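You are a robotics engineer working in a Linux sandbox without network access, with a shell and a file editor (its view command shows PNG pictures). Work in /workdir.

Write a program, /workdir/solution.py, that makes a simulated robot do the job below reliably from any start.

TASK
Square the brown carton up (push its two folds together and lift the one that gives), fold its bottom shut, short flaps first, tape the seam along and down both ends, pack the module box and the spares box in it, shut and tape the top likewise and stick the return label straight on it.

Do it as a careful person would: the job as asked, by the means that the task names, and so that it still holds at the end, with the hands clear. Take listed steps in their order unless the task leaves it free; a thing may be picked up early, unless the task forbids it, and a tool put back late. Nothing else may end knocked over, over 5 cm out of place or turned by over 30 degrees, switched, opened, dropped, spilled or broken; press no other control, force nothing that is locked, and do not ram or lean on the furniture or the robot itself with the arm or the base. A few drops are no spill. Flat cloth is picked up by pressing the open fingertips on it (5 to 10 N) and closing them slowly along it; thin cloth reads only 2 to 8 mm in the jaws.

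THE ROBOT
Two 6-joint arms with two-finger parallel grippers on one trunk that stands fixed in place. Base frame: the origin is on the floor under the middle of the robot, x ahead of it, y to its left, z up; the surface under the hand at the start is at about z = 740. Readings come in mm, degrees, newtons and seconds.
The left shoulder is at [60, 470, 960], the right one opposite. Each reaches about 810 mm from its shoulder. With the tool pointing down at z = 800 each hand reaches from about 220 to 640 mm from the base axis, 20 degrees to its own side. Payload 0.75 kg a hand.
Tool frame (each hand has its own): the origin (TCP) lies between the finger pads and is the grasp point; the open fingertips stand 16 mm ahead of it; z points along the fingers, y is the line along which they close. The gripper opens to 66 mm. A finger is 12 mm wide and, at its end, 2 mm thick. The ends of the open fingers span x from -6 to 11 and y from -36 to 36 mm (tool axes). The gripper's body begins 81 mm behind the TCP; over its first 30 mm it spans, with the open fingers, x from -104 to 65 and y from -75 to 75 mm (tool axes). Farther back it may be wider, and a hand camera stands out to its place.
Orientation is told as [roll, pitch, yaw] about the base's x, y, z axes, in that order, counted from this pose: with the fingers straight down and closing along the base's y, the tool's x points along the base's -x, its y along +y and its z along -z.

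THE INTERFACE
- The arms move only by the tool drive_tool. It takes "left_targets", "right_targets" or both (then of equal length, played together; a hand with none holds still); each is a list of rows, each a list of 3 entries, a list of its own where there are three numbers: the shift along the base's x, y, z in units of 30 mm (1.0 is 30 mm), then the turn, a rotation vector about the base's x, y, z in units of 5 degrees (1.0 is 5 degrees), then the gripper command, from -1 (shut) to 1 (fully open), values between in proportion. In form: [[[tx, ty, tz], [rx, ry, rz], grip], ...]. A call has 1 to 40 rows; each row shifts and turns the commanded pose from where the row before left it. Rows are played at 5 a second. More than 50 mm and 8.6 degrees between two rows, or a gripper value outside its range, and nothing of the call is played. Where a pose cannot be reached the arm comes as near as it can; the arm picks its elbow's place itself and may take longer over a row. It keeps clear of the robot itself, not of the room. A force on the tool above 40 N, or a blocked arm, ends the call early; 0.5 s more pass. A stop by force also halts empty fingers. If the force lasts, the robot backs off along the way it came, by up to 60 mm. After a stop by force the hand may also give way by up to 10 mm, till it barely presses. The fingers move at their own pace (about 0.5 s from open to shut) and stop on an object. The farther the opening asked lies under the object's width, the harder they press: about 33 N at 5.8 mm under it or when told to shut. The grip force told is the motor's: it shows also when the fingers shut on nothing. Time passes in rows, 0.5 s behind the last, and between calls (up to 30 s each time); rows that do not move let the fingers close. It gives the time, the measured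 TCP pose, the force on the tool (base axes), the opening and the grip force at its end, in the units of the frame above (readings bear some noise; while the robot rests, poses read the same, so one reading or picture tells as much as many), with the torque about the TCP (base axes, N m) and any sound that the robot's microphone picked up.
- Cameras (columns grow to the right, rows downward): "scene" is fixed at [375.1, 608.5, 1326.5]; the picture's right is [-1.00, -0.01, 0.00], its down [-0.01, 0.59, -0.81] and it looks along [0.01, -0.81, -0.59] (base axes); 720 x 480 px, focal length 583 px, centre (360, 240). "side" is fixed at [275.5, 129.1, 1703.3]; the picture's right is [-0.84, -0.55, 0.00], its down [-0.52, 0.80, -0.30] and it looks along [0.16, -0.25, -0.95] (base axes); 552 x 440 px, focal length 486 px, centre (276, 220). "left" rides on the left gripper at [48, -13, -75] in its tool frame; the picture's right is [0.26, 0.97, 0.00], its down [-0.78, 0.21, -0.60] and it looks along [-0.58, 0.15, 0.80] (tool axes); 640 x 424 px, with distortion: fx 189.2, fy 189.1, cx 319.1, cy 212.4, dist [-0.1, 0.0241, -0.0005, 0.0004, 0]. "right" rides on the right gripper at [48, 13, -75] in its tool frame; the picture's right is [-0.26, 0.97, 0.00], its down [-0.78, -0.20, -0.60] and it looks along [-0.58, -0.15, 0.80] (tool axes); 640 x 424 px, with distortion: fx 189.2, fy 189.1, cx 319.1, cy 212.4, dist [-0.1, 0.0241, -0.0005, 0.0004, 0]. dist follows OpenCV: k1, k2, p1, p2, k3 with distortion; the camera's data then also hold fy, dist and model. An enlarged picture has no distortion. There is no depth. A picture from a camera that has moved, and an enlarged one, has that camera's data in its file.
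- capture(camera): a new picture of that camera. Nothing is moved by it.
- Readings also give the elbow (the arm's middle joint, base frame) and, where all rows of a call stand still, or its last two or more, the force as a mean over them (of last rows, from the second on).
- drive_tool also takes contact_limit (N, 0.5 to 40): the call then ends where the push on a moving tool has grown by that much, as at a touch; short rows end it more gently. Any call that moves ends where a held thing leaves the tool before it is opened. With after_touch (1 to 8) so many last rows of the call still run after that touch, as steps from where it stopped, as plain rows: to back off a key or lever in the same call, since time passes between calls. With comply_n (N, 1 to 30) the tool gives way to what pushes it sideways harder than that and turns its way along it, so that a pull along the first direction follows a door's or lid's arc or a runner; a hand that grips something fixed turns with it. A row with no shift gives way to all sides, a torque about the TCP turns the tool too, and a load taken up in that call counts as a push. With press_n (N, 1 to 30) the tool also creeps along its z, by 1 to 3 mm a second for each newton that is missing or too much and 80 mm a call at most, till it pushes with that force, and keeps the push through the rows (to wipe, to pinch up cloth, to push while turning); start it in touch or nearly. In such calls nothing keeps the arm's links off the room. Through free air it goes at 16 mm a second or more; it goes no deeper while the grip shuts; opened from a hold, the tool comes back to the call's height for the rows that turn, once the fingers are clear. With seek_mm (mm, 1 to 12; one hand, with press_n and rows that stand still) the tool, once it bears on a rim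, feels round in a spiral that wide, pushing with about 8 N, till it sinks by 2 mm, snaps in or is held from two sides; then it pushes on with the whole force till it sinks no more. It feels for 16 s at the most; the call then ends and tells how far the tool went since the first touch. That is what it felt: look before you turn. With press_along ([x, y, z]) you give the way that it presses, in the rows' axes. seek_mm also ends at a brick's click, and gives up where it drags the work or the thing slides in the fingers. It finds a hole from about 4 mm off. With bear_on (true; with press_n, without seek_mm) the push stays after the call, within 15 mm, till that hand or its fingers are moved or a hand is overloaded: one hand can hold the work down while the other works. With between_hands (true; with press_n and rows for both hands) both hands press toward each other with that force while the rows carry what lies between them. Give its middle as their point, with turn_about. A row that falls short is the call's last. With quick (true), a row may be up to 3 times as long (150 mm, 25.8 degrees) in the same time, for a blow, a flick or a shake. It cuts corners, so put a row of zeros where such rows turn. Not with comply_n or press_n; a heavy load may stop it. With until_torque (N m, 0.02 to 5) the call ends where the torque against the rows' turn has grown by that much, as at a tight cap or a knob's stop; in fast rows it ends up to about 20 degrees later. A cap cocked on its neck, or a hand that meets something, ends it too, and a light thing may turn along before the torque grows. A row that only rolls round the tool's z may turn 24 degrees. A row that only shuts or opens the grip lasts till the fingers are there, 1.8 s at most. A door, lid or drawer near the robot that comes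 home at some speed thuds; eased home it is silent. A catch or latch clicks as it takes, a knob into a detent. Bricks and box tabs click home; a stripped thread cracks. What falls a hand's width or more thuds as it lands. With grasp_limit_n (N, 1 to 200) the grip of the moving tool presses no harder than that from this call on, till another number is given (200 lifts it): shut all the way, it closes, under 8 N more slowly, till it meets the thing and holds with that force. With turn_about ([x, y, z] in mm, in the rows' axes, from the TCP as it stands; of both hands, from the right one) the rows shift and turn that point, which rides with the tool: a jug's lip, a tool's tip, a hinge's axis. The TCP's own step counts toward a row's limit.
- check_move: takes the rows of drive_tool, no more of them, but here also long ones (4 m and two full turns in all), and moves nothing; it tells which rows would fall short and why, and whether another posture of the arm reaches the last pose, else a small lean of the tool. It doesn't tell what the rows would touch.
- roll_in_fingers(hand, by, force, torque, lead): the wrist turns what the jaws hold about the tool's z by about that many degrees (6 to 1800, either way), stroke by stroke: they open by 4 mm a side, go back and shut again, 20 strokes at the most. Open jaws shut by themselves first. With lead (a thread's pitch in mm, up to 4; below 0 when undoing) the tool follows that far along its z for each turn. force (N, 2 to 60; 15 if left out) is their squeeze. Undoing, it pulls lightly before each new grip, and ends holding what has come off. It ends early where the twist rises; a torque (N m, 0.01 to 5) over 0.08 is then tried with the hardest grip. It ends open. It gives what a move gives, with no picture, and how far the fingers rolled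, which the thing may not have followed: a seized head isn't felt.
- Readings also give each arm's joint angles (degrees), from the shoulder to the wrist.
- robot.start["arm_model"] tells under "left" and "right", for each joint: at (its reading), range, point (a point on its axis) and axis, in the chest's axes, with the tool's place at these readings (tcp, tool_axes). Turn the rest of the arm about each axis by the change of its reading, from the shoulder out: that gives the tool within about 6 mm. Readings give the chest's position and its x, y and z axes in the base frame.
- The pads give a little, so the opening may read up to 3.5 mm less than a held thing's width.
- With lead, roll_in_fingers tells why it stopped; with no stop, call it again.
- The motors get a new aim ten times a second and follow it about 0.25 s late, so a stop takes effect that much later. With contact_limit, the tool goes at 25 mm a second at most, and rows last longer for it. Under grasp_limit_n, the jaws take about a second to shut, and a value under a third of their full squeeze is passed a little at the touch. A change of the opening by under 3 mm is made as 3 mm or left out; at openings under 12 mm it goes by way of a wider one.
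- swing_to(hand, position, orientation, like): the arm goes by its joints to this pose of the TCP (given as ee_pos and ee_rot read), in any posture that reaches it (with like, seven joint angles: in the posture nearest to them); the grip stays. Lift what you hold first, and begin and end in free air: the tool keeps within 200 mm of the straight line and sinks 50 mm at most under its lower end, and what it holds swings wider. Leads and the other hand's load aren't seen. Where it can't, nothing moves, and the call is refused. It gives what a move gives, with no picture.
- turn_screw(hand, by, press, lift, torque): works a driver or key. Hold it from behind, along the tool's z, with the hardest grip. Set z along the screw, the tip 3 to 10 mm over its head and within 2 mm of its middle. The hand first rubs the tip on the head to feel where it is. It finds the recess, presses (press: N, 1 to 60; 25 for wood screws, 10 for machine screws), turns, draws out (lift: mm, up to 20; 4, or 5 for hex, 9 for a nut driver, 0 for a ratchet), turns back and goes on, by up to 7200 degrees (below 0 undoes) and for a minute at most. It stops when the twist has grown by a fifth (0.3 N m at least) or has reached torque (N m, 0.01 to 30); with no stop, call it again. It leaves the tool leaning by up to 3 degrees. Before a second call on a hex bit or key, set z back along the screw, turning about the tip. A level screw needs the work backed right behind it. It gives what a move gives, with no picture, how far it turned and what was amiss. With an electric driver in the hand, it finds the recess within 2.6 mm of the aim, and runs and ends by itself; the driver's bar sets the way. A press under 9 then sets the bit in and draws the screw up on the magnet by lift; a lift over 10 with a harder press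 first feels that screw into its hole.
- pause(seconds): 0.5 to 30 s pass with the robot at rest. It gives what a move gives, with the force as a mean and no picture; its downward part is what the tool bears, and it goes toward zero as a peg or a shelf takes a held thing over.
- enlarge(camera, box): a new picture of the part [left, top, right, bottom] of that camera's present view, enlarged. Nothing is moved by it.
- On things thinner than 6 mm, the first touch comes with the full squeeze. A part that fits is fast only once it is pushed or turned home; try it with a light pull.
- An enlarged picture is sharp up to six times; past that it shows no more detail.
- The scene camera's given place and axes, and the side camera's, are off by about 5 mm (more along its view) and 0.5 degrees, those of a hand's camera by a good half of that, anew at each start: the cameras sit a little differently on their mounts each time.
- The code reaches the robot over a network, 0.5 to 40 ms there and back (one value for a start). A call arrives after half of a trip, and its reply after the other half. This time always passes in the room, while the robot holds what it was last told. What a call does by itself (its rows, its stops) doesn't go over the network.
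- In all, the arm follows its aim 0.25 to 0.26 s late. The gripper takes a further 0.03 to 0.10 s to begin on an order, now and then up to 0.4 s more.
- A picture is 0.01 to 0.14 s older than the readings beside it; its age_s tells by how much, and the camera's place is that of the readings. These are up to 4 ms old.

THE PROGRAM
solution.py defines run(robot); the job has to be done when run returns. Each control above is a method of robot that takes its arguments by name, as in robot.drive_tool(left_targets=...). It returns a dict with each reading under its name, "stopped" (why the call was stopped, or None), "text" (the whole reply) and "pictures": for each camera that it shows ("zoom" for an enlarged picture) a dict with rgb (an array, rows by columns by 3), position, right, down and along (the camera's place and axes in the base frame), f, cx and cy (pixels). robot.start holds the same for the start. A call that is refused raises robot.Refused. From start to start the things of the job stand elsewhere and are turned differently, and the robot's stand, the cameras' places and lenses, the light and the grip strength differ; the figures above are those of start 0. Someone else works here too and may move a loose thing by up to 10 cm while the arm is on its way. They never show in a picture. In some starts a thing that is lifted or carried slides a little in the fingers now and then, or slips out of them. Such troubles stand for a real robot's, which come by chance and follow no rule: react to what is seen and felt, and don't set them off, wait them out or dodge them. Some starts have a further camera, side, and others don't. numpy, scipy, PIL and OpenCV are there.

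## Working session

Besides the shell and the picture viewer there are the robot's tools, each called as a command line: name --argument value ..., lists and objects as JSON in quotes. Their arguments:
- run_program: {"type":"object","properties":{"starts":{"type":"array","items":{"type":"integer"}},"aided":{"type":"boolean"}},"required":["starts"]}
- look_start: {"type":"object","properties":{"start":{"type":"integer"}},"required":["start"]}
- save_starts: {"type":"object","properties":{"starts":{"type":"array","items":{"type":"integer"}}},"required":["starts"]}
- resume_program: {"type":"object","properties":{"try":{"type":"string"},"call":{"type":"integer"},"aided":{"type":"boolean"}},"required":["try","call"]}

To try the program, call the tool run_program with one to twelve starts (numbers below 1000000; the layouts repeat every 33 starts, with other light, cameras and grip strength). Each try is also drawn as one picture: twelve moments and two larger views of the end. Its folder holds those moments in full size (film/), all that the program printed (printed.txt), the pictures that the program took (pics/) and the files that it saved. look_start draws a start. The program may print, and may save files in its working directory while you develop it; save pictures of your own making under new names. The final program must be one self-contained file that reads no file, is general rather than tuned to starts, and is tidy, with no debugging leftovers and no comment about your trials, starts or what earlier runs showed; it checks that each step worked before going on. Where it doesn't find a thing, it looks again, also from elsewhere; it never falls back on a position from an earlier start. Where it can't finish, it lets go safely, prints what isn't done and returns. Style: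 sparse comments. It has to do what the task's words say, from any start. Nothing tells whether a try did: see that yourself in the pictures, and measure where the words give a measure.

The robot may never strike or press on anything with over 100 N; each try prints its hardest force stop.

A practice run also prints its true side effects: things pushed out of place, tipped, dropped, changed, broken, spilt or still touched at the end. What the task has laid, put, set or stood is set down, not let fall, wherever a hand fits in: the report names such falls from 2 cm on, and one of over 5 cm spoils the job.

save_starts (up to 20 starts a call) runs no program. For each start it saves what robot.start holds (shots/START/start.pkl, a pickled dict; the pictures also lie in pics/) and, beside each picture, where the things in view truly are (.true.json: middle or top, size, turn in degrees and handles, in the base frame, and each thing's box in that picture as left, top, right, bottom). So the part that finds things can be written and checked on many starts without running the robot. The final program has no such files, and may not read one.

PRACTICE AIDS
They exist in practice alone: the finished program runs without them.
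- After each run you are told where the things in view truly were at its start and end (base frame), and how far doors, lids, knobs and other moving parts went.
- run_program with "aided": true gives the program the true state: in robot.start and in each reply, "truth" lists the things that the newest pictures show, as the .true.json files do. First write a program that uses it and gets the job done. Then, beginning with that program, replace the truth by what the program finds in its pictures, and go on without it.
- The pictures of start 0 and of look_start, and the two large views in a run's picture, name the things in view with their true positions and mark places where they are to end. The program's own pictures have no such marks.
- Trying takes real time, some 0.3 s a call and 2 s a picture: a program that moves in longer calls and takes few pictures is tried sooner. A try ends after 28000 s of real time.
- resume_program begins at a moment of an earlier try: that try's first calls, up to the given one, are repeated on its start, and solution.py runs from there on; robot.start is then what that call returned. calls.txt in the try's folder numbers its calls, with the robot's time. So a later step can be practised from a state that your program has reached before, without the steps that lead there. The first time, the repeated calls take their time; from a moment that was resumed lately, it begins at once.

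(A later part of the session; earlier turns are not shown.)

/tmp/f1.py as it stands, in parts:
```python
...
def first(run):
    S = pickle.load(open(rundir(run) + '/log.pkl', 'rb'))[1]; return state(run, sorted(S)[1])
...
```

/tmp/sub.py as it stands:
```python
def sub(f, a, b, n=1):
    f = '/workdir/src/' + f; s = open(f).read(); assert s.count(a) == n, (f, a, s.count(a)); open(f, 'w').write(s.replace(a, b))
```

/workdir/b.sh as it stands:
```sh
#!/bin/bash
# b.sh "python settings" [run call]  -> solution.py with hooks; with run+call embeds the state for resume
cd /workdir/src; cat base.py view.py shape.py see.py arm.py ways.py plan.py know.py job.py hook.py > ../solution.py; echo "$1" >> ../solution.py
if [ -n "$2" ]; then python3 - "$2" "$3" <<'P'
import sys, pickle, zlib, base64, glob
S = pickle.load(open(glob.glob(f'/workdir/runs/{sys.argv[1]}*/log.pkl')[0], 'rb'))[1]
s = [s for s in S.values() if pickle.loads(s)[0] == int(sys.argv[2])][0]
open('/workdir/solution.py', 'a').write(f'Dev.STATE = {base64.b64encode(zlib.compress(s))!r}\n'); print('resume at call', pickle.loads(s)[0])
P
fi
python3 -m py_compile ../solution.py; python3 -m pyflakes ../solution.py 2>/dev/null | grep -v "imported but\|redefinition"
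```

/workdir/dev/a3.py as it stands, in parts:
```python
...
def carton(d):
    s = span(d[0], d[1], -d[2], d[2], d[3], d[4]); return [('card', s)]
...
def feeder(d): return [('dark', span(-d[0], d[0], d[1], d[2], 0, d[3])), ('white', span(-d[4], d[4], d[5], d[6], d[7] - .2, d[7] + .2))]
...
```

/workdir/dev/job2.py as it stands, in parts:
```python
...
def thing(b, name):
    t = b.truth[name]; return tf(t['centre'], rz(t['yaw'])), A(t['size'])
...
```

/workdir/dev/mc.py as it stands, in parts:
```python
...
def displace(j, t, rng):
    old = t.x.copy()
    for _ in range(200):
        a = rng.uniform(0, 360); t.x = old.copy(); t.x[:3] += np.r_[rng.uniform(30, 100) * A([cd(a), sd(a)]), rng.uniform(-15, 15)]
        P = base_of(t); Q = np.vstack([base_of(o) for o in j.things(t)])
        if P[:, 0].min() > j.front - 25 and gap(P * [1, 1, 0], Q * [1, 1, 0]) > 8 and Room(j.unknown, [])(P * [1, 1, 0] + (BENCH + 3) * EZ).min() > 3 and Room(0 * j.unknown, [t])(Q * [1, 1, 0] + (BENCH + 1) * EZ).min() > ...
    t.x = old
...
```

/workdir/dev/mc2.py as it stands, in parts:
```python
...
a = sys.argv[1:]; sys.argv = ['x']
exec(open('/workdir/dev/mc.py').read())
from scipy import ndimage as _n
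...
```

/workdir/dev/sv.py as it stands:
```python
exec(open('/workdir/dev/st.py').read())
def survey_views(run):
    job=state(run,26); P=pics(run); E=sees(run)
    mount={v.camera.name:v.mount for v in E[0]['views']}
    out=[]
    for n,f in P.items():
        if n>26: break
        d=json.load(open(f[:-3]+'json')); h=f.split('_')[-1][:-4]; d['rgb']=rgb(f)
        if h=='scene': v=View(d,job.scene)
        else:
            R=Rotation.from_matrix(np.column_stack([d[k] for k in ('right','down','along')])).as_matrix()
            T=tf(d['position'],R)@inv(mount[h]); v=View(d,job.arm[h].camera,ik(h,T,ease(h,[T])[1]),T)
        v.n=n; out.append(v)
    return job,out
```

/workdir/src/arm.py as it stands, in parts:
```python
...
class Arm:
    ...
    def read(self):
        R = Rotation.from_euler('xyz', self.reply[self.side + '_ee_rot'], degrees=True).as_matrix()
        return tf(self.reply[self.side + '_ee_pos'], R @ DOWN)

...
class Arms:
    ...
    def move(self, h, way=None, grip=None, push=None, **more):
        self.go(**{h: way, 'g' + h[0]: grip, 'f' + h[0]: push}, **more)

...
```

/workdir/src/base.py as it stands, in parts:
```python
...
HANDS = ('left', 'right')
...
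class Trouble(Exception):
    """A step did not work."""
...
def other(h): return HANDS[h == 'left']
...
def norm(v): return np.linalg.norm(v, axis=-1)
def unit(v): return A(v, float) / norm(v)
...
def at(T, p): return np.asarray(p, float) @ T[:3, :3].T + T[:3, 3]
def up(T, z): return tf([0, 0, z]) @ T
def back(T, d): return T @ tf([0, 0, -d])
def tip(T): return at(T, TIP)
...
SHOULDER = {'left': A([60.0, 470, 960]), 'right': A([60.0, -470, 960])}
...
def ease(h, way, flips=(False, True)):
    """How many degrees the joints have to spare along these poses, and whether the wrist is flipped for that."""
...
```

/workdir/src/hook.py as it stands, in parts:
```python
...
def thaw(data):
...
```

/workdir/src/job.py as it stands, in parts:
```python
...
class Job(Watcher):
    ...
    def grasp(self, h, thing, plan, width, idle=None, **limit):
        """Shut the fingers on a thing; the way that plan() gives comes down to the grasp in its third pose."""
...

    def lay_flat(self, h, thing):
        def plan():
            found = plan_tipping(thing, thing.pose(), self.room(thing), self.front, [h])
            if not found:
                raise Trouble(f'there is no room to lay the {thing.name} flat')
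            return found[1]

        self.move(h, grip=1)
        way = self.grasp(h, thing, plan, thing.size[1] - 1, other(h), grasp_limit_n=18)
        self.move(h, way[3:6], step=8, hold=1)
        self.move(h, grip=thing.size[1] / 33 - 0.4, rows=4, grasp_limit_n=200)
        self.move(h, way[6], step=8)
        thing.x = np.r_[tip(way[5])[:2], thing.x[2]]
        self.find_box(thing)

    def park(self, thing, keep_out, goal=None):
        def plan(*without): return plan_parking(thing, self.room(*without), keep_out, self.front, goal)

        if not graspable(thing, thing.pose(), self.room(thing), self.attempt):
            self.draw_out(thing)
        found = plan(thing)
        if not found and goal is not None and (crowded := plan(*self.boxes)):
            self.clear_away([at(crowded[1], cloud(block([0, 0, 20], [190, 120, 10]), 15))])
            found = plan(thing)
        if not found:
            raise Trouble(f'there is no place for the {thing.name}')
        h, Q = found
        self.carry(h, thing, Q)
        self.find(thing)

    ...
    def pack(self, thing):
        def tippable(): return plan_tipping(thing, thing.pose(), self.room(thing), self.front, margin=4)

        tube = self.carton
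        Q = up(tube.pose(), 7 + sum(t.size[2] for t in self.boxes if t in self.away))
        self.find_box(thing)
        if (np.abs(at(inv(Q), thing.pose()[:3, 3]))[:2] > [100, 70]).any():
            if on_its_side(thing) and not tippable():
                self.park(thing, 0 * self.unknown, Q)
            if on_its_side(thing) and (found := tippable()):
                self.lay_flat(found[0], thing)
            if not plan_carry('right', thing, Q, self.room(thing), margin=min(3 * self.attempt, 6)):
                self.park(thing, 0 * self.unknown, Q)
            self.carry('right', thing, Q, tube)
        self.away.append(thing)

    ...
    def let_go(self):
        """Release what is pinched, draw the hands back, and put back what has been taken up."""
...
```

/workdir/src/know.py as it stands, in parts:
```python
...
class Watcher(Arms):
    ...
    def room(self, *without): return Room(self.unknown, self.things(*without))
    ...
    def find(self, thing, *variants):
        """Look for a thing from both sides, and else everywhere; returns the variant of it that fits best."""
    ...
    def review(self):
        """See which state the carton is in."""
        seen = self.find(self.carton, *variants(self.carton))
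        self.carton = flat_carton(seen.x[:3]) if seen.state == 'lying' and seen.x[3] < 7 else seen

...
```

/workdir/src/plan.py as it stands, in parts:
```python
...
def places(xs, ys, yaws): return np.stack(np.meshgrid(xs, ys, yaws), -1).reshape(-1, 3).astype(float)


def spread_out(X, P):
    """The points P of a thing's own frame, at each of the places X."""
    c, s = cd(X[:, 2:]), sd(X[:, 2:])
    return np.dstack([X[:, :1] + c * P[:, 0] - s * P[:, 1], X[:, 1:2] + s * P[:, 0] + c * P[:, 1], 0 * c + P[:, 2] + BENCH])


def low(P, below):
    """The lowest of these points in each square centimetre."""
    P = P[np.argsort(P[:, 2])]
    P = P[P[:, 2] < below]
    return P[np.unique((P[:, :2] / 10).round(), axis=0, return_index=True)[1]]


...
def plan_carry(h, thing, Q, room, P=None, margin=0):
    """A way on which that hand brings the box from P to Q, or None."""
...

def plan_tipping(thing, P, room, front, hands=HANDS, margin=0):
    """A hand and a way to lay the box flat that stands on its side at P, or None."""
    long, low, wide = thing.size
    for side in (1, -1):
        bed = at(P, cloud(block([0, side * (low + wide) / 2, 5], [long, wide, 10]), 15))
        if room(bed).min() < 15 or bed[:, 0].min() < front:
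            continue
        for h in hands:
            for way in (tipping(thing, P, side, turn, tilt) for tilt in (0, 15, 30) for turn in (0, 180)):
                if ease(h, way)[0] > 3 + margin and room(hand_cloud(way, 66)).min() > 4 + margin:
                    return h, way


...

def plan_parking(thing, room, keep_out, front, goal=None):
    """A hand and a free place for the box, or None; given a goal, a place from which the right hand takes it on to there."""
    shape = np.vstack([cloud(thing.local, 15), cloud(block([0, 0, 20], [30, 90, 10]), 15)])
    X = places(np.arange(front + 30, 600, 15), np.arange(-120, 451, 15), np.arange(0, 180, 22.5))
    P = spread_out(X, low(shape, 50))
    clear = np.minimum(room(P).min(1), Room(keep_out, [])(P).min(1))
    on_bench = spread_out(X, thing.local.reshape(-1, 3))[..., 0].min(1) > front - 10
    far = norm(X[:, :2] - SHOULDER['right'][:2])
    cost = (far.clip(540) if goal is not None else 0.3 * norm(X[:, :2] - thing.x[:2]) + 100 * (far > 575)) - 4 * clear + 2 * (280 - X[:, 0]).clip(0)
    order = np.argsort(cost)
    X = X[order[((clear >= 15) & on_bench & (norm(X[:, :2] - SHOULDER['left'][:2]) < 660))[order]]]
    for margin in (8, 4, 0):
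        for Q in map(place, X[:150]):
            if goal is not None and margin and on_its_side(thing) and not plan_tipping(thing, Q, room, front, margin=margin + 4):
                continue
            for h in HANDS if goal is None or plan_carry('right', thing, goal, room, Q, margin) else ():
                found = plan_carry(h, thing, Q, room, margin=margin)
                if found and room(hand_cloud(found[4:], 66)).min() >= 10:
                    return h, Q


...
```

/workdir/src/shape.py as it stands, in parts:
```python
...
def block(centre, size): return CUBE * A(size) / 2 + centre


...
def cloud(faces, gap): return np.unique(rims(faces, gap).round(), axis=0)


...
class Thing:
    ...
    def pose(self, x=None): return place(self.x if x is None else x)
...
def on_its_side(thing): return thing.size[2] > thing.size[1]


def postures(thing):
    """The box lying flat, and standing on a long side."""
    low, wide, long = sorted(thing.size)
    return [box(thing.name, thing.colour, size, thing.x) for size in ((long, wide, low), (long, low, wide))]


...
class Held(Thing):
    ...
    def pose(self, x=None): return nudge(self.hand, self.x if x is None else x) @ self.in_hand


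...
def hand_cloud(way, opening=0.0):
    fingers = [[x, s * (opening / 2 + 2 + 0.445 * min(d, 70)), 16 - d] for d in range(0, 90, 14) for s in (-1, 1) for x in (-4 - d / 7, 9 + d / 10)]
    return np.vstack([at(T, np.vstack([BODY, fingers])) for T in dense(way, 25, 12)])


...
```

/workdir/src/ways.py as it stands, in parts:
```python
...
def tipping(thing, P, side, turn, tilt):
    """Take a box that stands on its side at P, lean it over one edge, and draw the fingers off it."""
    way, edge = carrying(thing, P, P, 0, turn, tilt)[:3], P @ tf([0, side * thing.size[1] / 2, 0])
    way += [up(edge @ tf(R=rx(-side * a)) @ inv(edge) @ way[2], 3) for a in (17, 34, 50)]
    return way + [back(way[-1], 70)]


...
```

```bash
cd /workdir; W=150 ./L 163 340 440 | grep -v "review\|MARK" | head -70
```

```text
[340] STEP 6 packing the module box
[344] SEE carton upright [402 -168 -47 88 -28 2 -25 2] m0.93 s204 err [-3 -2 -1 0 -1 2 2 2] z790 up1.000 of [176, 204, 109, 43, 48, 57, 60]
[345] find_b:1507 l [297 252 952] e[0 -2 -1] F[6 -7 2] w36.1
[346] find_b:1507 r [331 60 956] e[-2 1 3] F[-6 -13 -3] w36.4
[349] SEE module box [400 151 92] m0.96 s110 err [0 0 -1] z766 t90 of [45, 110]
[350] carry:1612 l [297 254 953] e[-1 -1 0] F[5 -5 2] w66.1
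[351] grasp:1568 r [405 -94 945] e[-1 1 1] F[11 8 -2] w36.4
[352] grasp:1568 l [401 135 851] e[1 -1 0] F[-9 10 -1] w66.1
[355] SEE module box [399 150 93] m0.95 s109 err [-1 -1 0] z766 t90
[356] grasp:1568 l [400 134 852] e[1 -2 1] F[-5 5 -1] w66.1
[357] grasp:1569 l [399 135 804] e[0 0 0] F[2 -1 5] w66.1
[360] SEE module box [399 150 93] m0.95 s111 err [-1 -1 0] z766 t90
[361] grasp:1572 l [399 135 776] e[-1 0 0] F[1 0 3] w66.1
[362] grasp:1575 l [398 135 775] e[-1 -1 -1] F[-1 0 6] w29.4
[363] lift:1584 l [398 134 847] e[-1 -1 -4] F[1 -3 -8] w29.4
[364] carry:1617 l [280 44 851] e[0 0 0] F[-7 10 -2] w29.4
[366] HELD module box m0.90 [0.6 0.1 0.1] [0 0.9 0.7] err [-1 -1 -1] yaw 0 tilt 90
[367] carry:1623 l [280 44 851] e[1 -1 0] F[-6 12 -2] w29.4
[368] set_do:1589 l [279 45 794] e[0 0 0] F[2 -2 3] w29.4
[369] set_do:1591 l [278 45 776] e[-1 0 -1] F[0 -2 4] w29.4
[370] set_do:1594 l [278 45 775] e[-1 1 -1] F[0 0 2] w57.4
[371] set_do:1597 l [278 44 832] e[-1 0 -4] F[0 1 -6] w57.4
[372] carry:1627 l [278 45 849] e[-1 1 -2] F[0 0 -6] w57.4
[373] park:1670 l [227 141 963] e[-1 -1 -1] F[3 -8 2] w57.4
[374] park:1670 r [234 -85 967] e[0 -1 3] 1d F[4 10 1] w36.4
[377] SEE module box [284 31 -68] m0.95 s98 err [-1 0 -1] z766 t90
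[378] lay_fl:1649 l [228 142 963] e[0 1 -1] F[4 -8 1] w66.1
[379] grasp:1568 l [278 44 850] e[0 0 -1] F[-5 12 0] w66.1 | r [205 -67 965] e[0 -1 1] F[0 -8 -2] w36.4
[382] SEE module box [284 30 -68] m0.95 s117 err [-1 -1 -1] z766 t90
[383] grasp:1568 l [278 44 851] e[0 0 0] F[-5 10 0] w66.1
[384] grasp:1569 l [279 44 804] e[1 0 0] F[1 -2 5] w66.1
[387] SEE module box [284 30 -68] m0.96 s112 err [-1 -1 -1] z766 t90
[388] grasp:1572 l [279 44 776] e[1 0 0] F[1 -2 5] w66.1
[389] grasp:1575 l [278 44 775] e[0 0 -1] F[-1 2 4] w29.4
[390] lay_fl:1651 l [311 57 778] e[2 0 1] F[-11 9 4] w30.2
[391] lay_fl:1652 l [311 57 778] e[2 1 0] F[-10 9 4] w50.4
[392] lay_fl:1653 l [360 78 823] e[2 1 1] F[-14 11 2] w50.1
[393] find_b:1507 l [244 163 953] e[0 0 0] F[5 -8 1] w50.1 | r [255 -57 953] e[0 -1 0] F[-4 -7 0] w36.4
[396] SEE module box [326 49 -68] m0.96 s108 err [-1 0 -1] z755 t0 of [108, 66]
[397] carry:1612 r [255 -57 953] e[0 0 0] F[-2 -7 -2] w66.1
[398] grasp:1568 l [241 184 927] e[-1 2 -1] F[4 -5 -2] w50.1 | r [326 48 832] e[-1 1 3] F[2 4 4] w66.1
[401] SEE module box [326 49 -68] m0.96 s112 err [-1 0 -1] z755 t0
[402] grasp:1568 r [326 47 831] e[-1 0 2] F[2 5 3] w66.1
[403] grasp:1569 r [326 48 785] e[0 1 3] 1d F[2 3 4] w66.1
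[404] grasp:1570 r [327 47 780] e[1 -1 -2] F[-8 -15 2] w66.1
[405] grasp:1570 r [328 48 782] e[2 0 0] F[5 9 -2] w66.1
[408] SEE module box [326 49 -68] m0.96 s105 err [-1 0 -1] z755 t0
[409] grasp:1572 r [326 46 753] e[0 -1 -1] F[-1 -1 3] w66.1
[410] grasp:1575 r [326 46 750] e[0 -1 -4] F[0 0 4] w51.0
[411] lift:1584 r [326 46 821] e[0 -2 -8] 1d F[2 3 -8] w51.0
[412] carry:1617 r [359 -41 954] e[-44 129 -5] 12d F[13 17 1] w51.0
[413] carry:1617 r [403 -169 958] e[0 1 -1] 1d F[13 11 1] w51.0
[416] SEE carton upright [401 -167 -47 88 -24 0 -24 2] m0.82 s84 err [-3 -1 -1 0 3 0 2 2] z790 up1.000
[418] HELD module box m0.60 [0.4 0.1 -2 ] [0 0.9 0.2] err [-1 -2 -2] yaw 0 tilt 1
[419] carry:1623 r [402 -169 957] e[-1 0 -2] 1d F[2 2 -4] w51.0
[420] set_do:1589 r [402 -166 777] e[-1 2 0] 1d F[2 1 2] w51.0
[421] set_do:1591 r [400 -167 760] e[-3 2 1] 1d F[1 2 4] w51.0
[422] set_do:1594 r [400 -167 759] e[-3 2 1] 1d F[0 1 4] o
[423] set_do:1597 r [402 -168 815] e[-1 1 -3] 1d F[1 1 -7] o
[424] carry:1627 r [404 -168 957] e[1 1 -2] 1d F[0 0 -6] o
[424] STEP 7 packing the spares box
[425] find_b:1507 l [236 299 953] e[0 1 -1] F[4 -6 0] w50.1 | r [278 94 956] e[-2 0 2] F[-5 -13 -1] o
[428] SEE spares box [326 211 -77] m0.93 s76 err [0 0 0] z756 t0 of [76, 41]
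[429] carry:1612 l [235 300 953] e[-1 2 -1] F[4 -4 -2] w66.1
[430] grasp:1568 r [161 80 974] e[0 0 0] F[0 14 -2] o
[431] grasp:1568 l [321 227 830] e[-1 1 -1] F[-7 6 1] w66.1
[434] SEE spares box [326 211 -76] m0.94 s76 err [0 0 1] z756 t0
[435] grasp:1568 l [323 226 830] e[0 0 -1] F[-7 6 1] w66.1
[436] grasp:1569 l [322 226 785] e[0 1 1] F[0 -2 4] w66.1
[439] SEE spares box [326 211 -76] m0.95 s100 err [0 0 1] z756 t0
```

```bash
cd /workdir; cut -c1-200 dev/mc.py | head -70
```

```text
# python3 dev/mc.py first last what seed n : displaces a thing at a random look before a touch, and runs the steps dry
import sys
args = sys.argv[1:]; __name__ = 'x'
exec(open('/workdir/dev/dry2.py').read())
import io, contextlib
def base_of(t):
    P = cloud(t.faces(t.x), 10); return P[P[:, 2] < BENCH + 33]
def displace(j, t, rng):
    old = t.x.copy()
    for _ in range(200):
        a = rng.uniform(0, 360); t.x = old.copy(); t.x[:3] += np.r_[rng.uniform(30, 100) * A([cd(a), sd(a)]), rng.uniform(-15, 15)]
        P = base_of(t); Q = np.vstack([base_of(o) for o in j.things(t)])
        if P[:, 0].min() > j.front - 25 and gap(P * [1, 1, 0], Q * [1, 1, 0]) > 8 and Room(j.unknown, [])(P * [1, 1, 0] + (BENCH + 3) * EZ).min() > 3 and Room(0 * j.unknown, [t])(Q * [1, 1, 0] + (BENC
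    t.x = old
def trial(k, first, last, what, seed):
    rng = np.random.default_rng([k, seed])
    j = object.__new__(Job); j.__dict__.update(thaw(open(f'/workdir/dev/mc/{k}_{first}.pkl', 'rb').read()))
    left, note = [int(rng.integers(0, 3 if what in ("box", "carton") else 1))], []
    def confirm(self, t):
        if what in t.name:
            left[0] -= 1
            if left[0] == -1 and displace(self, t, rng): note.append((t.name, t.x[:3].round())); raise Trouble('moved')
    Watcher.confirm = confirm
    f = io.StringIO(); out = []
    with contextlib.redirect_stdout(f):
        for i, (name, step) in list(enumerate(j.steps()))[first:last + 1]:
            for j.attempt in range(8):
                try:
                    if j.attempt: j.let_go(); j.review()
                    step(); break
                except Trouble as why: out.append(f'{i}:{why}')
            else: return 'FAIL', note, out[-2:], j
    return 'ok', note, out[1:], f.getvalue().count('carry')
if len(args) > 4:
    first, last, what = int(args[0]), int(args[1]), args[2]
    for seed in range(int(args[3]), int(args[3]) + int(args[4])):
        for k in (map(int, args[5:]) if args[5:] else range(33)):
            t0 = time.time(); r = trial(k, first, last, what, seed)
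            print(k, seed, *r[:3], r[3] if r[0] == 'ok' else '', round(time.time() - t0), flush=True)
```

```bash
cd /workdir; grep -n "find\|likeliest\|locate" dev/dry2.py | cut -c1-220; ls dev/mc | head -14 | tr '\n' ' '; cat > dev/mc3.py <<'P'
# python3 dev/mc3.py seed n [layouts]: a box stands on its side somewhere near when packing begins
import sys
a = sys.argv[1:]; sys.argv = ['x']
exec(open('/workdir/dev/mc.py').read())
_lay = Job.lay_flat
def lay(self, h, thing):
    found = plan_tipping(thing, thing.pose(), self.room(thing), self.front, [h]); _lay(self, h, thing)
    P = thing.pose(); d = unit((tip(found[1][5]) - tip(found[1][2])) * [1, 1, 0])
    x = np.r_[tip(found[1][2])[:2] * 0 + self.stood[:2] + 43 * d[:2], thing.x[2]]
    vars(thing).update(vars(postures(thing)[0])); thing.x = x; print('LAID')
def lay2(self, h, thing): self.stood = thing.x.copy(); lay(self, h, thing)
Job.lay_flat = lay2
Watcher.find_box = lambda self, t: self.find(t)
for seed in range(int(a[0]), int(a[0]) + int(a[1])):
    for k in (map(int, a[2:]) if a[2:] else range(33)):
      for b in (0, 1):
        rng = np.random.default_rng([k, seed, b]); t0 = time.time()
        j = object.__new__(Job); j.__dict__.update(thaw(open(f'/workdir/dev/mc/{k}_{6 + b}.pkl', 'rb').read()))
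        for t, c in zip(j.boxes, ('pink', 'green')): t.colour = c
        t = j.boxes[b]; vars(t).update(vars(postures(t)[1])); displace(j, t, rng)
        f = io.StringIO(); out = []; res = 'ok'
        with contextlib.redirect_stdout(f):
            for j.attempt in range(8):
                try:
                    if j.attempt: j.let_go(); j.review()
                    j.pack(t); break
                except Trouble as why: out.append(str(why))
            else: res = 'FAIL'
        print(k, seed, b, res, 'laid' if 'LAID' in f.getvalue() else 'AS IS', out[-1:], len(out), [l.strip()[:60] for l in f.getvalue().splitlines() if 'gap' in l][:2], round(time.time() - t0), flush=True)
P
(timeout 560 python3 dev/mc3.py 1 1 $(seq 0 16) > /tmp/mc_a.txt 2>&1 &); timeout 560 python3 dev/mc3.py 1 1 $(seq 17 32) > /tmp/mc_b.txt 2>&1; sleep 20; cat /tmp/mc_a.txt /tmp/mc_b.txt | grep -v "ok laid \[\] 0 \[\]" | cut -c1-200; cat /tmp/mc_a.txt /tmp/mc_b.txt | wc -l; cat /tmp/mc_a.txt /tmp/mc_b.txt | awk '{print $NF}' | sort -n | tail -4
```

```text
16:Watcher.locate = loc; Watcher.likeliest = _likeliest
0_1.pkl 0_4.pkl 0_6.pkl 10_1.pkl 10_4.pkl 10_6.pkl 11_1.pkl 11_4.pkl 11_6.pkl 12_1.pkl 12_4.pkl 12_6.pkl 13_1.pkl 13_4.pkl 0 1 0 FAIL AS IS ['the module box is not between the fingers'] 8 [] 17
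Traceback (most recent call last):
  File "/workdir/dev/mc3.py", line 18, in <module>
    j = object.__new__(Job); j.__dict__.update(thaw(open(f'/workdir/dev/mc/{k}_{6 + b}.pkl', 'rb').read()))
                                                    ~~~~^^^^^^^^^^^^^^^^^^^^^^^^^^^^^^^^^^^^^^^^^^
FileNotFoundError: [Errno 2] No such file or directory: '/workdir/dev/mc/0_7.pkl'
17 1 0 FAIL AS IS ['the module box is not between the fingers'] 8 [] 26
Traceback (most recent call last):
  File "/workdir/dev/mc3.py", line 18, in <module>
    j = object.__new__(Job); j.__dict__.update(thaw(open(f'/workdir/dev/mc/{k}_{6 + b}.pkl', 'rb').read()))
                                                    ~~~~^^^^^^^^^^^^^^^^^^^^^^^^^^^^^^^^^^^^^^^^^^
FileNotFoundError: [Errno 2] No such file or directory: '/workdir/dev/mc/17_7.pkl'
12
~~~~^^^^^^^^^^^^^^^^^^^^^^^^^^^^^^^^^^^^^^^^^^
~~~~^^^^^^^^^^^^^^^^^^^^^^^^^^^^^^^^^^^^^^^^^^
17
26
```

```bash
cd /workdir; cut -c1-200 dev/dry2.py | head -40; grep -n "width\|def exec\|exec(" dev/dry.py | cut -c1-220
```

```text
# dry run of the steps from a saved state: reach, limits and plain errors only
exec(open('/workdir/dev/sv.py').read())
tape_shows = lambda *a: True
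Arms.listen = lambda self: 'rip' * 7
Arms.call = lambda self, name, **k: (setattr(Dev, 'n', Dev.n + 1), name == 'swing_to' and print('  hop', k['hand'], A(k['position']).round()), dict(stopped=None, text='', heard='rip, rip'))[2]
Arms.look = lambda self, h: type("V", (), dict(shows=lambda s, P: np.zeros((1, 1, 10))))()
Arm.joints = lambda self: self.q - self.offset
Arm.force = lambda self: [0, 0, 0]
Arms.feel = lambda self, h: BENCH + 1.5
def width(self):
    names = [f.name for f in traceback.extract_stack()]
    if self.grip > -1: return 33 * (1 + self.grip)
    return 49 if 'carry' in names else 21 if 'grasp' in names or 'put_back' in names else 2.5
Arm.width = width
def loc(self, t, views, within=0): t.match, t.score = 1, 100; return True
Watcher.locate = loc; Watcher.likeliest = _likeliest
Watcher.in_hand = lambda self, h, t, g, *c: (setattr(t, "match", 1), g)[1]
_drag = Job.drag
def drag(self, x): print('  drag', x); _drag(self, x)
Job.drag = drag
_carry = Job.carry
def carry(self, h, thing, Q, target=None): print('  carry', h, thing.name, Q[:2, 3].round()); _carry(self, h, thing, Q, target)
Job.carry = carry
_travel = Arms.travel
def travel(self, paths):
    g = self.apart(**paths)
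    if g < 0: print('  gap', int(g), list(paths), 'now', int(self.apart()), [f.name for f in traceback.extract_stack()][-5:-2])
    _travel(self, paths)
Arms.travel = travel
say = lambda *a: None; keep = lambda j: None
def dry(j, first=1, last=99):
    j.label, j.held, j.hold, j.attempt, j.heard, j.fold_height, j.homes, j.rolled = held_label(), None, None, 0, "", 0, {}, False
    if not isinstance(j.carton, Tube): j.carton.state = 'flat'
    Dev.n = 0
    for i, (what, step) in list(enumerate(j.steps()))[first:last + 1]:
        try: step()
        except Trouble as why: print('  TROUBLE', i, why, ' '.join(f'{f.name}:{f.lineno}' for f in traceback.extract_tb(why.__traceback__)[1:])); return
    print('  ok', Dev.n)
if __name__ == '__main__':
    for r in sys.argv[1:]:
4:g={}; exec(open('/workdir/solution.py').read(),g); globals().update(g)
21:        o[h+'_gripper_width']=33*(1+s.grip[h])
```

```bash
cd /workdir; python3 - <<'P'
s=open('dev/dry2.py').read()
s=s.replace("""    return 49 if 'carry' in names else""","""    f = sys._getframe()
    while f and f.f_code.co_name not in ('carry', 'lay_flat'): f = f.f_back
    return f.f_locals['thing'].size[1] - 1 if f else""")
s=s.replace("say = lambda *a: None;", "Thing.colour = property(lambda t: t.parts[0][0], lambda t, v: None)\nsay = lambda *a: None;")
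open('dev/dry2.py','w').write(s)
s=open('dev/mc3.py').read()
s=s.replace("{k}_{6 + b}.pkl","{k}_6.pkl").replace("        for t, c in zip(j.boxes, ('pink', 'green')): t.colour = c\n","        if b: j.away.append(j.boxes[0])\n")
open('dev/mc3.py','w').write(s)
P
(timeout 540 python3 dev/mc3.py 1 1 $(seq 0 16) > /tmp/mc_a.txt 2>&1 &); timeout 540 python3 dev/mc3.py 1 1 $(seq 17 32) > /tmp/mc_b.txt 2>&1; sleep 30; cat /tmp/mc_a.txt /tmp/mc_b.txt | grep -v "ok laid \[\] 0 \[\]" | cut -c1-200; cat /tmp/mc_a.txt /tmp/mc_b.txt | wc -l; cat /tmp/mc_a.txt /tmp/mc_b.txt | awk '{print $NF}' | sort -n | tail -4
```

```text
0 1 0 ok AS IS [] 0 [] 2
1 1 0 ok AS IS [] 0 [] 7
5 1 0 ok AS IS [] 0 [] 3
6 1 1 ok AS IS [] 0 [] 16
7 1 0 ok AS IS [] 0 [] 2
9 1 0 ok AS IS [] 0 [] 3
10 1 0 ok AS IS [] 0 [] 4
10 1 1 ok AS IS [] 0 [] 6
12 1 0 ok AS IS [] 0 [] 3
24 1 0 ok AS IS [] 0 [] 3
26 1 0 ok AS IS [] 0 [] 2
27 1 0 ok AS IS [] 0 [] 3
28 1 0 ok AS IS [] 0 [] 2
29 1 0 ok AS IS [] 0 [] 3
32 1 0 ok AS IS [] 0 [] 2
66
4
6
7
16
```

```bash
cd /workdir; cat > /tmp/dbg.py <<'P'
import sys
sys.argv = ['x']
exec(open('/workdir/dev/mc.py').read())
from collections import Counter
for k, b in ((0,0),(5,0),(7,0),(26,0),(6,1),(10,1),(1,0)):
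    rng = np.random.default_rng([k, 1, b])
    j = object.__new__(Job); j.__dict__.update(thaw(open(f'/workdir/dev/mc/{k}_6.pkl', 'rb').read()))
    if b: j.away.append(j.boxes[0])
    t = j.boxes[b]; vars(t).update(vars(postures(t)[1])); displace(j, t, rng)
    room = j.room(t); goal = up(j.carton.pose(), 7); front = j.front; thing = t
    shape = np.vstack([cloud(thing.local, 15), cloud(block([0, 0, 20], [30, 90, 10]), 15)])
    X = places(np.arange(front + 30, 600, 15), np.arange(-120, 451, 15), np.arange(0, 180, 22.5))
    P = spread_out(X, low(shape, 50)); clear = room(P).min(1)
    on_bench = spread_out(X, thing.local.reshape(-1, 3))[..., 0].min(1) > front - 10
    far = norm(X[:, :2] - SHOULDER['right'][:2]); cost = far.clip(540) - 4 * clear + 2 * (280 - X[:, 0]).clip(0)
    order = np.argsort(cost); X = X[order[((clear >= 15) & on_bench & (norm(X[:, :2] - SHOULDER['left'][:2]) < 660))[order]]]
    c = Counter(); first = {}
    long, lo, wide = t.size
    for i, Q in enumerate(map(place, X[:600])):
        beds = [at(Q, cloud(block([0, s * (lo + wide) / 2, 5], [long, wide, 10]), 15)) for s in (1, -1)]
        c['bed'] += any(room(b_).min() >= 15 and b_[:, 0].min() >= front for b_ in beds)
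        for m in (4, 8, 12):
            if plan_tipping(t, Q, room, front, margin=m): c[m] += 1; first.setdefault(m, (i, X[i].round()))
            else: break
    print(k, b, t.x.round(), 'front', front, 'carton', j.carton.x[:3].round(), 'feeder', j.feeder.x.round(), 'other', j.boxes[1-b].x.round(), len(X), dict(c), first, flush=True)
P
timeout 560 python3 /tmp/dbg.py | cut -c1-330
```

```text
0 0 [313. 246. -98.] front 250.0 carton [ 420. -170.  -46.] feeder [ 489.  139. -106.] other [366. 158. -81.] 335 {'bed': 112} {}
5 0 [520. 193.  73.] front 300.0 carton [ 430. -170.  -46.] feeder [584. 130. -61.] other [396. 204. -71.] 670 {'bed': 308, 4: 36, 8: 13, 12: 3} {4: (14, array([345.,  45., 112.])), 8: (196, array([435.,  30., 158.])), 12: (259, array([405.,  90., 135.]))}
7 0 [475. 142. -99.] front 290.0 carton [ 430. -170.  -46.] feeder [581. 100. -90.] other [348. 172. -59.] 747 {'bed': 348, 4: 80, 8: 34, 12: 5} {4: (124, array([425.,  30., 135.])), 8: (235, array([440., 210., 112.])), 12: (447, array([500., 255., 158.]))}
26 0 [ 463.  211. -150.] front 295.0 carton [ 430. -170.  -46.] feeder [588. 105. -88.] other [ 460.  120. -135.] 407 {'bed': 110, 4: 24, 8: 14, 12: 9} {4: (91, array([325., 165.,  90.])), 8: (106, array([325., 180.,  90.])), 12: (123, array([325., 195.,  90.]))}
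6 1 [243. 105. -87.] front 190.0 carton [ 380. -170.  -46.] feeder [466.  27. -81.] other [415. 195. 158.] 2937 {'bed': 565, 4: 291, 8: 231, 12: 190} {4: (1, array([295.,  15., 135.])), 8: (1, array([295.,  15., 135.])), 12: (23, array([280.,  15., 112.]))}
10 1 [ 530.  162. -146.] front 340.0 carton [ 430. -170.  -46.] feeder [627. 101. -90.] other [370. 300. -90.] 1882 {'bed': 553, 4: 326, 8: 252, 12: 207} {4: (3, array([370.,  30., 112.])), 8: (3, array([370.,  30., 112.])), 12: (14, array([385.,  45., 158.]))}
1 0 [372. 202. -24.] front 295.0 carton [ 430. -170.  -46.] feeder [565. 151. -96.] other [365. 277. -30.] 852 {'bed': 447, 4: 196, 8: 143, 12: 107} {4: (16, array([340.,  45., 112.])), 8: (29, array([385.,  30.,   0.])), 12: (44, array([355.,  60., 135.]))}
```

```bash
cd /workdir/src; PYTHONPATH=/tmp python3 - <<'P'
from sub import sub
sub('ways.py', "for a in (17, 34, 50)]\n    return way + [back(way[-1], 70)]", "for a in (15, 30, 45)]\n    return way + [back(way[-1], 45)]")
sub('plan.py', "if ease(h, way)[0] > 3 + margin and room(hand_cloud(way, 66)).min() > 4 + margin:",
    "if ease(h, way)[0] > 3 + margin and room(np.vstack([hand_cloud(way[:3], 66), hand_cloud(way[3:], 50)])).min() > 4 + margin:")
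sub('plan.py', '''def plan_parking(thing, room, keep_out, front, goal=None):
    """A hand and a free place for the box, or None; given a goal, a place from which the right hand takes it on to there."""''',
'''def plan_parking(thing, room, keep_out, front, suits=None):
    """A hand and a free place for the box, or None; suits(pose, room, margin) tells whether it can go on from there."""''')
sub('plan.py', "cost = (far.clip(540) if goal is not None else", "cost = (far.clip(540) if suits else")
sub('plan.py', '''        for Q in map(place, X[:150]):
            if goal is not None and margin and on_its_side(thing) and not plan_tipping(thing, Q, room, front, margin=margin + 4):
                continue
            for h in HANDS if goal is None or plan_carry('right', thing, goal, room, Q, margin) else ():''',
'''        for Q in map(place, X[:600 if on_its_side(thing) else 150]):
            for h in HANDS if not suits or suits(Q, room, margin) else ():''')
sub('job.py', '''    def park(self, thing, keep_out, goal=None):
        def plan(*without): return plan_parking(thing, self.room(*without), keep_out, self.front, goal)
''', '''    def park(self, thing, keep_out, suits=None):
        def plan(*without): return plan_parking(thing, self.room(*without), keep_out, self.front, suits)
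''')
sub('job.py', "if not found and goal is not None and (crowded", "if not found and suits and (crowded")
sub('job.py', '''    def lay_flat(self, h, thing):
        def plan():
            found = plan_tipping(thing, thing.pose(), self.room(thing), self.front, [h])
            if not found:
                raise Trouble(f'there is no room to lay the {thing.name} flat')
            return found[1]

        self.move(h, grip=1)
        way = self.grasp(h, thing, plan, thing.size[1] - 1, other(h), grasp_limit_n=18)
''', '''    def lay_flat(self, thing):
        def tippable(P, room, margin): return plan_tipping(thing, P, room, self.front, HANDS, margin + 4)

        def plan(hands, margin):
            found = plan_tipping(thing, thing.pose(), self.room(thing), self.front, hands, margin)
            if not found:
                raise Trouble(f'there is no room to lay the {thing.name} flat')
            return found

        if not tippable(thing.pose(), self.room(thing), 0):
            self.park(thing, 0 * self.unknown, tippable)
        h, _ = plan(HANDS, 1)
        self.move(h, grip=1)
        way = self.grasp(h, thing, lambda: plan([h], -1)[1], thing.size[1] - 1, other(h), grasp_limit_n=18)
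''')
sub('plan.py', "def plan_tipping(thing, P, room, front, hands=HANDS, margin=0):", "def plan_tipping(thing, P, room, front, hands, margin):")
sub('job.py', '''        def tippable(): return plan_tipping(thing, thing.pose(), self.room(thing), self.front, margin=4)
''', '''        def packable(P, room, margin): return plan_carry('right', thing, Q, room, P, margin)
''')
sub('job.py', '''            if on_its_side(thing) and not tippable():
                self.park(thing, 0 * self.unknown, Q)
            if on_its_side(thing) and (found := tippable()):
                self.lay_flat(found[0], thing)
            if not plan_carry('right', thing, Q, self.room(thing), margin=min(3 * self.attempt, 6)):
                self.park(thing, 0 * self.unknown, Q)
''', '''            if on_its_side(thing) and self.attempt < 6:
                self.lay_flat(thing)
            if not packable(thing.pose(), self.room(thing), min(3 * self.attempt, 6)):
                self.park(thing, 0 * self.unknown, packable)
''')
P
grep -n "park(\|plan_parking(" *.py | cut -c1-140; cd /workdir; python3 - <<'P'
s=open('dev/mc3.py').read()
a=s.index('_lay = '); b=s.index('Watcher.find_box')
s=s[:a]+'''_pt = plan_tipping; last = {}
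def plan_tipping(thing, P, *a):
    r = _pt(thing, P, *a)
    if r: last['r'] = r, P
    return r
_lay = Job.lay_flat
def lay(self, thing):
    _lay(self, thing); (h, way), P = last['r']
    d = P[:2, 1] * np.sign(P[:3, 1] @ (tip(way[5]) - tip(way[2])))
    x = np.r_[P[:2, 3] + 43 * d, thing.x[2]]
    vars(thing).update(vars(postures(thing)[0])); thing.x = x; print('LAID')
Job.lay_flat = lay
'''+s[b:]
open('dev/mc3.py','w').write(s)
P
(timeout 540 python3 dev/mc3.py 1 1 $(seq 0 16) > /tmp/mc_a.txt 2>&1 &); timeout 540 python3 dev/mc3.py 1 1 $(seq 17 32) > /tmp/mc_b.txt 2>&1; sleep 30; cat /tmp/mc_a.txt /tmp/mc_b.txt | grep -v "ok laid \[\] 0 \[\]" | cut -c1-200; cat /tmp/mc_a.txt /tmp/mc_b.txt | wc -l; cat /tmp/mc_a.txt /tmp/mc_b.txt | awk '{print $NF}' | sort -n | tail -4
```

```text
job.py:102:            self.park(thing, 0 * self.unknown, tippable)
job.py:112:    def park(self, thing, keep_out, suits=None):
job.py:113:        def plan(*without): return plan_parking(thing, self.room(*without), keep_out, self.front, suits)
job.py:132:                self.park(thing, footprint(*clouds, *later))
job.py:552:                self.park(thing, 0 * self.unknown, packable)
plan.py:150:def plan_parking(thing, room, keep_out, front, suits=None):
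45
2
4
4
30
```

```bash
sleep 60; wc -l /tmp/mc_a.txt /tmp/mc_b.txt; pgrep -f mc3.py; cat /tmp/mc_a.txt /tmp/mc_b.txt | grep -v "ok laid \[\] 0 \[\]" | cut -c1-200; cat /tmp/mc_a.txt /tmp/mc_b.txt | awk '{print $NF, $1, $3}' | sort -n | tail -4
```

```text
  28 /tmp/mc_a.txt
  32 /tmp/mc_b.txt
  60 total
30447
30452
10 7 0
14 12 0
30 1 0
54 6 1
```

```bash
sleep 45; cd /workdir; cat /tmp/mc_a.txt /tmp/mc_b.txt | grep -v "ok laid \[\] 0 \[\]" | cut -c1-200; cat /tmp/mc_a.txt /tmp/mc_b.txt | wc -l; ./b.sh "Dev.tries = 8; Dev.last = 7
def both(job):
    if not job.attempt:
        for arm in job.arm.values(): arm.restart()
        job.review(); job.boxes[0].x = A([390., 170, 60])
    job.pack(job.boxes[0])
    t = job.boxes[1]
    for lean, lift in ((78, 38), (84, 48), (72, 26), (80, 42)):
        job.find_box(t)
        if on_its_side(t): break
        def fits(P, room, margin):
            for h in HANDS:
                for side in (1, -1):
                    for turn in (0, 180):
                        w = carrying(t, P, P, 0, turn, 0)[:3]; e = P @ tf([0, side * t.size[1] / 2, 0])
                        w += [up(e @ tf(R=rx(-side * lean * s)) @ inv(e) @ w[2], lift) for s in (0, .3, .6, .8, 1)]; w.append(back(w[-1], 50))
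                        if ease(h, w)[0] > 2 + margin and room(hand_cloud(w, 66)).min() > 4 + margin: return h, w
        if not fits(t.pose(), job.room(t), 2): job.park(t, 0 * job.unknown, lambda P, r, m: fits(P, r, m + 4))
        h, w = fits(t.pose(), job.room(t), 0); job.move(h, grip=1)
        w = job.grasp(h, t, lambda: fits(t.pose(), job.room(t), -2)[1], 49, other(h), grasp_limit_n=18)
        job.move(h, w[3:8], step=10, hold=1); job.move(h, grip=1, rows=4, grasp_limit_n=200); job.move(h, w[8], step=6); t.x = np.r_[tip(w[7])[:2], t.x[2]]
Dev.instead = both" 162_start261 340
```

```text
66
resume at call 340
```

resume_program --try "161_start261" --call 403 --aided true

```text
start 261: the program ran to its end; ended at 1442 s after 418 calls; force stops 0; side effects: none; picture: runs/164_start261/film.png
truly, at the start (base frame, mm): brown carton middle [378.0, -121.0, 742.0], turned -83.0 degrees; module box middle [338.0, 84.0, 755.0], turned 156.0 degrees; brown carton inside top [336.0, -126.0, 813.0], turned -83.0 degrees; spares box middle [326.0, 211.0, 756.0], turned -77.0 degrees; return label middle [562.0, 155.0, 815.0], turned -88.0 degrees; brown carton left wall middle [374.0, -91.0, 748.0], turned to 2.0 degrees (shut 90.0, open 0.0); brown carton left top flap middle [453.0, -81.0, 748.0], turned to 0.0 degrees (shut 90.0, open 0.0); brown carton front top flap middle [461.0, -111.0, 742.0], turned to 0.0 degrees (shut 90.0, open 0.0); brown carton back wall middle [395.0, -260.0, 751.0], turned to 178.0 degrees (shut 90.0, open 0.0); brown carton left bottom flap middle [295.0, -101.0, 748.0], turned to 0.0 degrees (shut 90.0, open 0.0); brown carton front bottom flap middle [294.0, -132.0, 742.0], turned to 0.0 degrees (shut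 90.0, open 0.0); brown carton back top flap middle [478.0, -250.0, 751.0], turned to 0.0 degrees (shut 90.0, open 0.0); brown carton back bottom flap middle [312.0, -270.0, 751.0], turned to 0.0 degrees (shut 90.0, open 0.0); blue tape gun middle [493.0, -420.0, 769.0], turned 22.0 degrees; label feeder middle [595.0, 156.0, 777.0], turned -88.0 degrees; power socket middle [375.0, 410.0, 749.0], turned 3.0 degrees
truly, at the end (base frame, mm): brown carton middle [458.0, -120.0, 790.0], turned -47.0 degrees; module box middle [400.0, -166.0, 762.0], turned -46.0 degrees; spares box middle [402.0, -169.0, 793.0], turned -47.0 degrees; return label middle [562.0, 155.0, 815.0], turned -88.0 degrees; brown carton left top flap middle [334.0, -93.0, 870.0], turned to -0.0 degrees (shut 90.0, open 0.0); brown carton back top flap middle [338.0, -225.0, 870.0], turned to -27.2 degrees (shut 90.0, open 0.0); brown carton front top flap middle [470.0, -109.0, 870.0], turned to -26.2 degrees (shut 90.0, open 0.0); brown carton right top flap middle [474.0, -241.0, 870.0], turned to 0.0 degrees (shut 90.0, open 0.0); brown carton back wall middle [350.0, -214.0, 790.0], turned to 87.5 degrees (shut 90.0, open 0.0); brown carton left wall middle [334.0, -93.0, 790.0], turned to 92.5 degrees (shut 90.0, open 0.0); brown carton right wall middle [474.0, -241.0, 790.0], turned to 92.5 degrees (shut 90.0, open 0.0); brown carton left bottom flap middle [357.0, -120.0, 746.0], turned to 89.8 degrees (shut 90.0, open 0.0); brown carton back bottom flap middle [376.0, -189.0, 742.0], turned to 90.0 degrees (shut 90.0, open 0.0); brown carton front bottom flap middle [433.0, -144.0, 742.0], turned to 90.1 degrees (shut 90.0, open 0.0); brown carton right bottom flap middle [451.0,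 -214.0, 746.0], turned to 89.8 degrees (shut 90.0, open 0.0); power socket middle [375.0, 410.0, 749.0], turned 3.0 degrees
truly, parts that move: brown carton left wall turns from 90 (shut) to 0 (open) degrees: 2 at the start, 2 to 92.5 on the way, 92.5 at the end; brown carton left top flap turns from 90 (shut) to 0 (open) degrees: 0 at the start, 0 to 0 on the way, -0 at the end; brown carton front top flap turns from 90 (shut) to 0 (open) degrees: 0 at the start, -26.2 to 0 on the way, -26.2 at the end; brown carton back wall turns from 90 (shut) to 0 (open) degrees: 178 at the start, 87.5 to 178 on the way, 87.5 at the end; brown carton left bottom flap turns from 90 (shut) to 0 (open) degrees: 0 at the start, 0 to 89.8 on the way, 89.8 at the end; brown carton front bottom flap turns from 90 (shut) to 0 (open) degrees: 0 at the start, 0 to 90.1 on the way, 90.1 at the end; brown carton back top flap turns from 90 (shut) to 0 (open) degrees: 0 at the start, -27.2 to 0 on the way, -27.2 at the end; brown carton back bottom flap turns from 90 (shut) to 0 (open) degrees: 0 at the start, 0 to 90 on the way, 90 at the end
[509] 6 stopped in row 6 (left hand): the held thing left the tool; the commanded pose is now the measured one
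```

```bash
cd /workdir; W=140 ./L 164 340 | grep "STEP\|TROUB\| of \[\|lay_fl" | grep -v carton
```

```text
[340] STEP 6 packing the module box
[349] SEE module box [400 150 92] m0.96 s111 err [0 -1 -1] z766 t90 of [48, 111]
[378] lay_fl:1652 l [227 141 963] e[-1 -1 -1] F[3 -8 0] w66.1
[390] lay_fl:1654 l [308 57 778] e[2 1 -1] 1d F[-10 10 2] w29.4
[391] lay_fl:1655 l [308 56 779] e[2 0 0] F[-10 9 3] w50.4
[392] lay_fl:1656 l [336 68 807] e[1 0 -4] F[0 0 -6] w50.4
[396] SEE module box [323 48 -64] m0.96 s112 err [-1 0 0] z755 t0 of [112, 72]
[428] SEE spares box [326 211 -77] m0.93 s77 err [0 0 0] z756 t0 of [77, 42]
[475] SEE spares box [288 17 -9] m0.92 s66 err [-1 1 -1] z756 t0 of [66, 41]
[495] SEE spares box [288 10 16] m0.86 s56 err [-1 1 0] z756 t0 of [55, 24]
[509] TROUBLE stopped in row 6 (left hand): the held thing left the tool; the commanded pose is now the measured o <lambda>:2350 both:2438 p
[520] SEE spares box [286 11 16] m0.92 s64 err [-1 1 -1] z756 t0 of [64, 20]
[529] SEE module box [401 -167 -47] m0.30 s1 LOST err [1 -1 -1] z762 t0 of [0, 0]
[556] SEE module box [399 -163 -49] m0.81 s38 err [-1 3 -3] z762 t0 of [38, 34]
[560] SEE spares box [286 10 16] m0.93 s57 err [-1 0 -1] z756 t0 of [57, 18]
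[611] SEE spares box [306 2 16] m0.90 s68 err [-1 0 -1] z756 t0 of [67, 24]
[660] SEE spares box [305 1 21] m0.90 s65 err [-1 0 -1] z756 t0 of [64, 27]
[709] SEE spares box [306 5 5] m0.91 s69 err [0 0 -1] z756 t0 of [68, 28]
[725] STEP 7 packing the spares box
[730] SEE spares box [312 8 22] m0.91 s69 err [-1 0 -1] z756 t0 of [68, 27]
```

```bash
cd /workdir; src/build.sh base.py view.py shape.py see.py arm.py ways.py plan.py know.py job.py; cp solution.py keep/final_v8.py; diff keep/final_v7.py keep/final_v8.py | grep "^>" | cut -c1-160; awk 'length > 150' solution.py | wc -l; (timeout 540 python3 dev/mc2.py 902 1 $(seq 0 16) > /tmp/mc_a.txt 2>&1 &); timeout 540 python3 dev/mc2.py 902 1 $(seq 17 32) > /tmp/mc_b.txt 2>&1; sleep 25; cat /tmp/mc_a.txt /tmp/mc_b.txt | grep -v "ok .* \[\] 0 \[\]" | cut -c1-200; cat /tmp/mc_a.txt /tmp/mc_b.txt | wc -l; cmp solution.py keep/final_v8.py
```

```text
> def box(name, colour, size, x=None):
>     thing.colour, thing.size, thing.x = colour, size, x
> def on_its_side(thing): return thing.size[2] > thing.size[1]
> 
> 
> def postures(thing):
>     """The box lying flat, and standing on a long side."""
>     low, wide, long = sorted(thing.size)
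>     return [box(thing.name, thing.colour, size, thing.x) for size in ((long, wide, low), (long, low, wide))]
> 
> 
> def tipping(thing, P, side, turn, tilt):
>     """Take a box that stands on its side at P, lean it over one edge, and draw the fingers off it."""
>     way, edge = carrying(thing, P, P, 0, turn, tilt)[:3], P @ tf([0, side * thing.size[1] / 2, 0])
>     way += [up(edge @ tf(R=rx(-side * a)) @ inv(edge) @ way[2], 3) for a in (15, 30, 45)]
>     return way + [back(way[-1], 45)]
> 
> 
> def plan_tipping(thing, P, room, front, hands, margin):
>     """A hand and a way to lay the box flat that stands on its side at P, or None."""
>     long, low, wide = thing.size
>     for side in (1, -1):
>         bed = at(P, cloud(block([0, side * (low + wide) / 2, 5], [long, wide, 10]), 15))
>         if room(bed).min() < 15 or bed[:, 0].min() < front:
>             continue
>         for h in hands:
>             for way in (tipping(thing, P, side, turn, tilt) for tilt in (0, 15, 30) for turn in (0, 180)):
>                 if ease(h, way)[0] > 3 + margin and room(np.vstack([hand_cloud(way[:3], 66), hand_cloud(way[3:], 50)])).min() > 4 + margin:
>                     return h, way
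> 
> 
> def plan_parking(thing, room, keep_out, front, suits=None):
>     """A hand and a free place for the box, or None; suits(pose, room, margin) tells whether it can go on from there."""
>     cost = (far.clip(540) if suits else 0.3 * norm(X[:, :2] - thing.x[:2]) + 100 * (far > 575)) - 4 * clear + 2 * (280 - X[:, 0]).clip(0)
>         for Q in map(place, X[:600 if on_its_side(thing) else 150]):
>             for h in HANDS if not suits or suits(Q, room, margin) else ():
>     def find_box(self, thing):
>         """A box that has fallen may have come to stand on its side."""
>         vars(thing).update(vars(self.find(*postures(thing))))
> 
>     def lay_flat(self, thing):
>         def tippable(P, room, margin): return plan_tipping(thing, P, room, self.front, HANDS, margin + 4)
> 
>         def plan(hands, margin):
>             found = plan_tipping(thing, thing.pose(), self.room(thing), self.front, hands, margin)
>             if not found:
>                 raise Trouble(f'there is no room to lay the {thing.name} flat')
>             return found
> 
>         if not tippable(thing.pose(), self.room(thing), 0):
>             self.park(thing, 0 * self.unknown, tippable)
>         h, _ = plan(HANDS, 1)
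>         self.move(h, grip=1)
>         way = self.grasp(h, thing, lambda: plan([h], -1)[1], thing.size[1] - 1, other(h), grasp_limit_n=18)
>         self.move(h, way[3:6], step=8, hold=1)
>         self.move(h, grip=thing.size[1] / 33 - 0.4, rows=4, grasp_limit_n=200)
>         self.move(h, way[6], step=8)
>         thing.x = np.r_[tip(way[5])[:2], thing.x[2]]
>         self.find_box(thing)
> 
>     def park(self, thing, keep_out, suits=None):
>         def plan(*without): return plan_parking(thing, self.room(*without), keep_out, self.front, suits)
>         if not found and suits and (crowded := plan(*self.boxes)):
>         def packable(P, room, margin): return plan_carry('right', thing, Q, room, P, margin)
> 
>         self.find_box(thing)
>             if on_its_side(thing) and self.attempt < 6:
>                 self.lay_flat(thing)
>             if not packable(thing.pose(), self.room(thing), min(3 * self.attempt, 6)):
>                 self.park(thing, 0 * self.unknown, packable)
>             (self.find_box if lost in self.boxes else self.find)(lost)
0
18 902 ok [-5  5] 0 ['1:the left arm cannot get there'] 1 []
33
```

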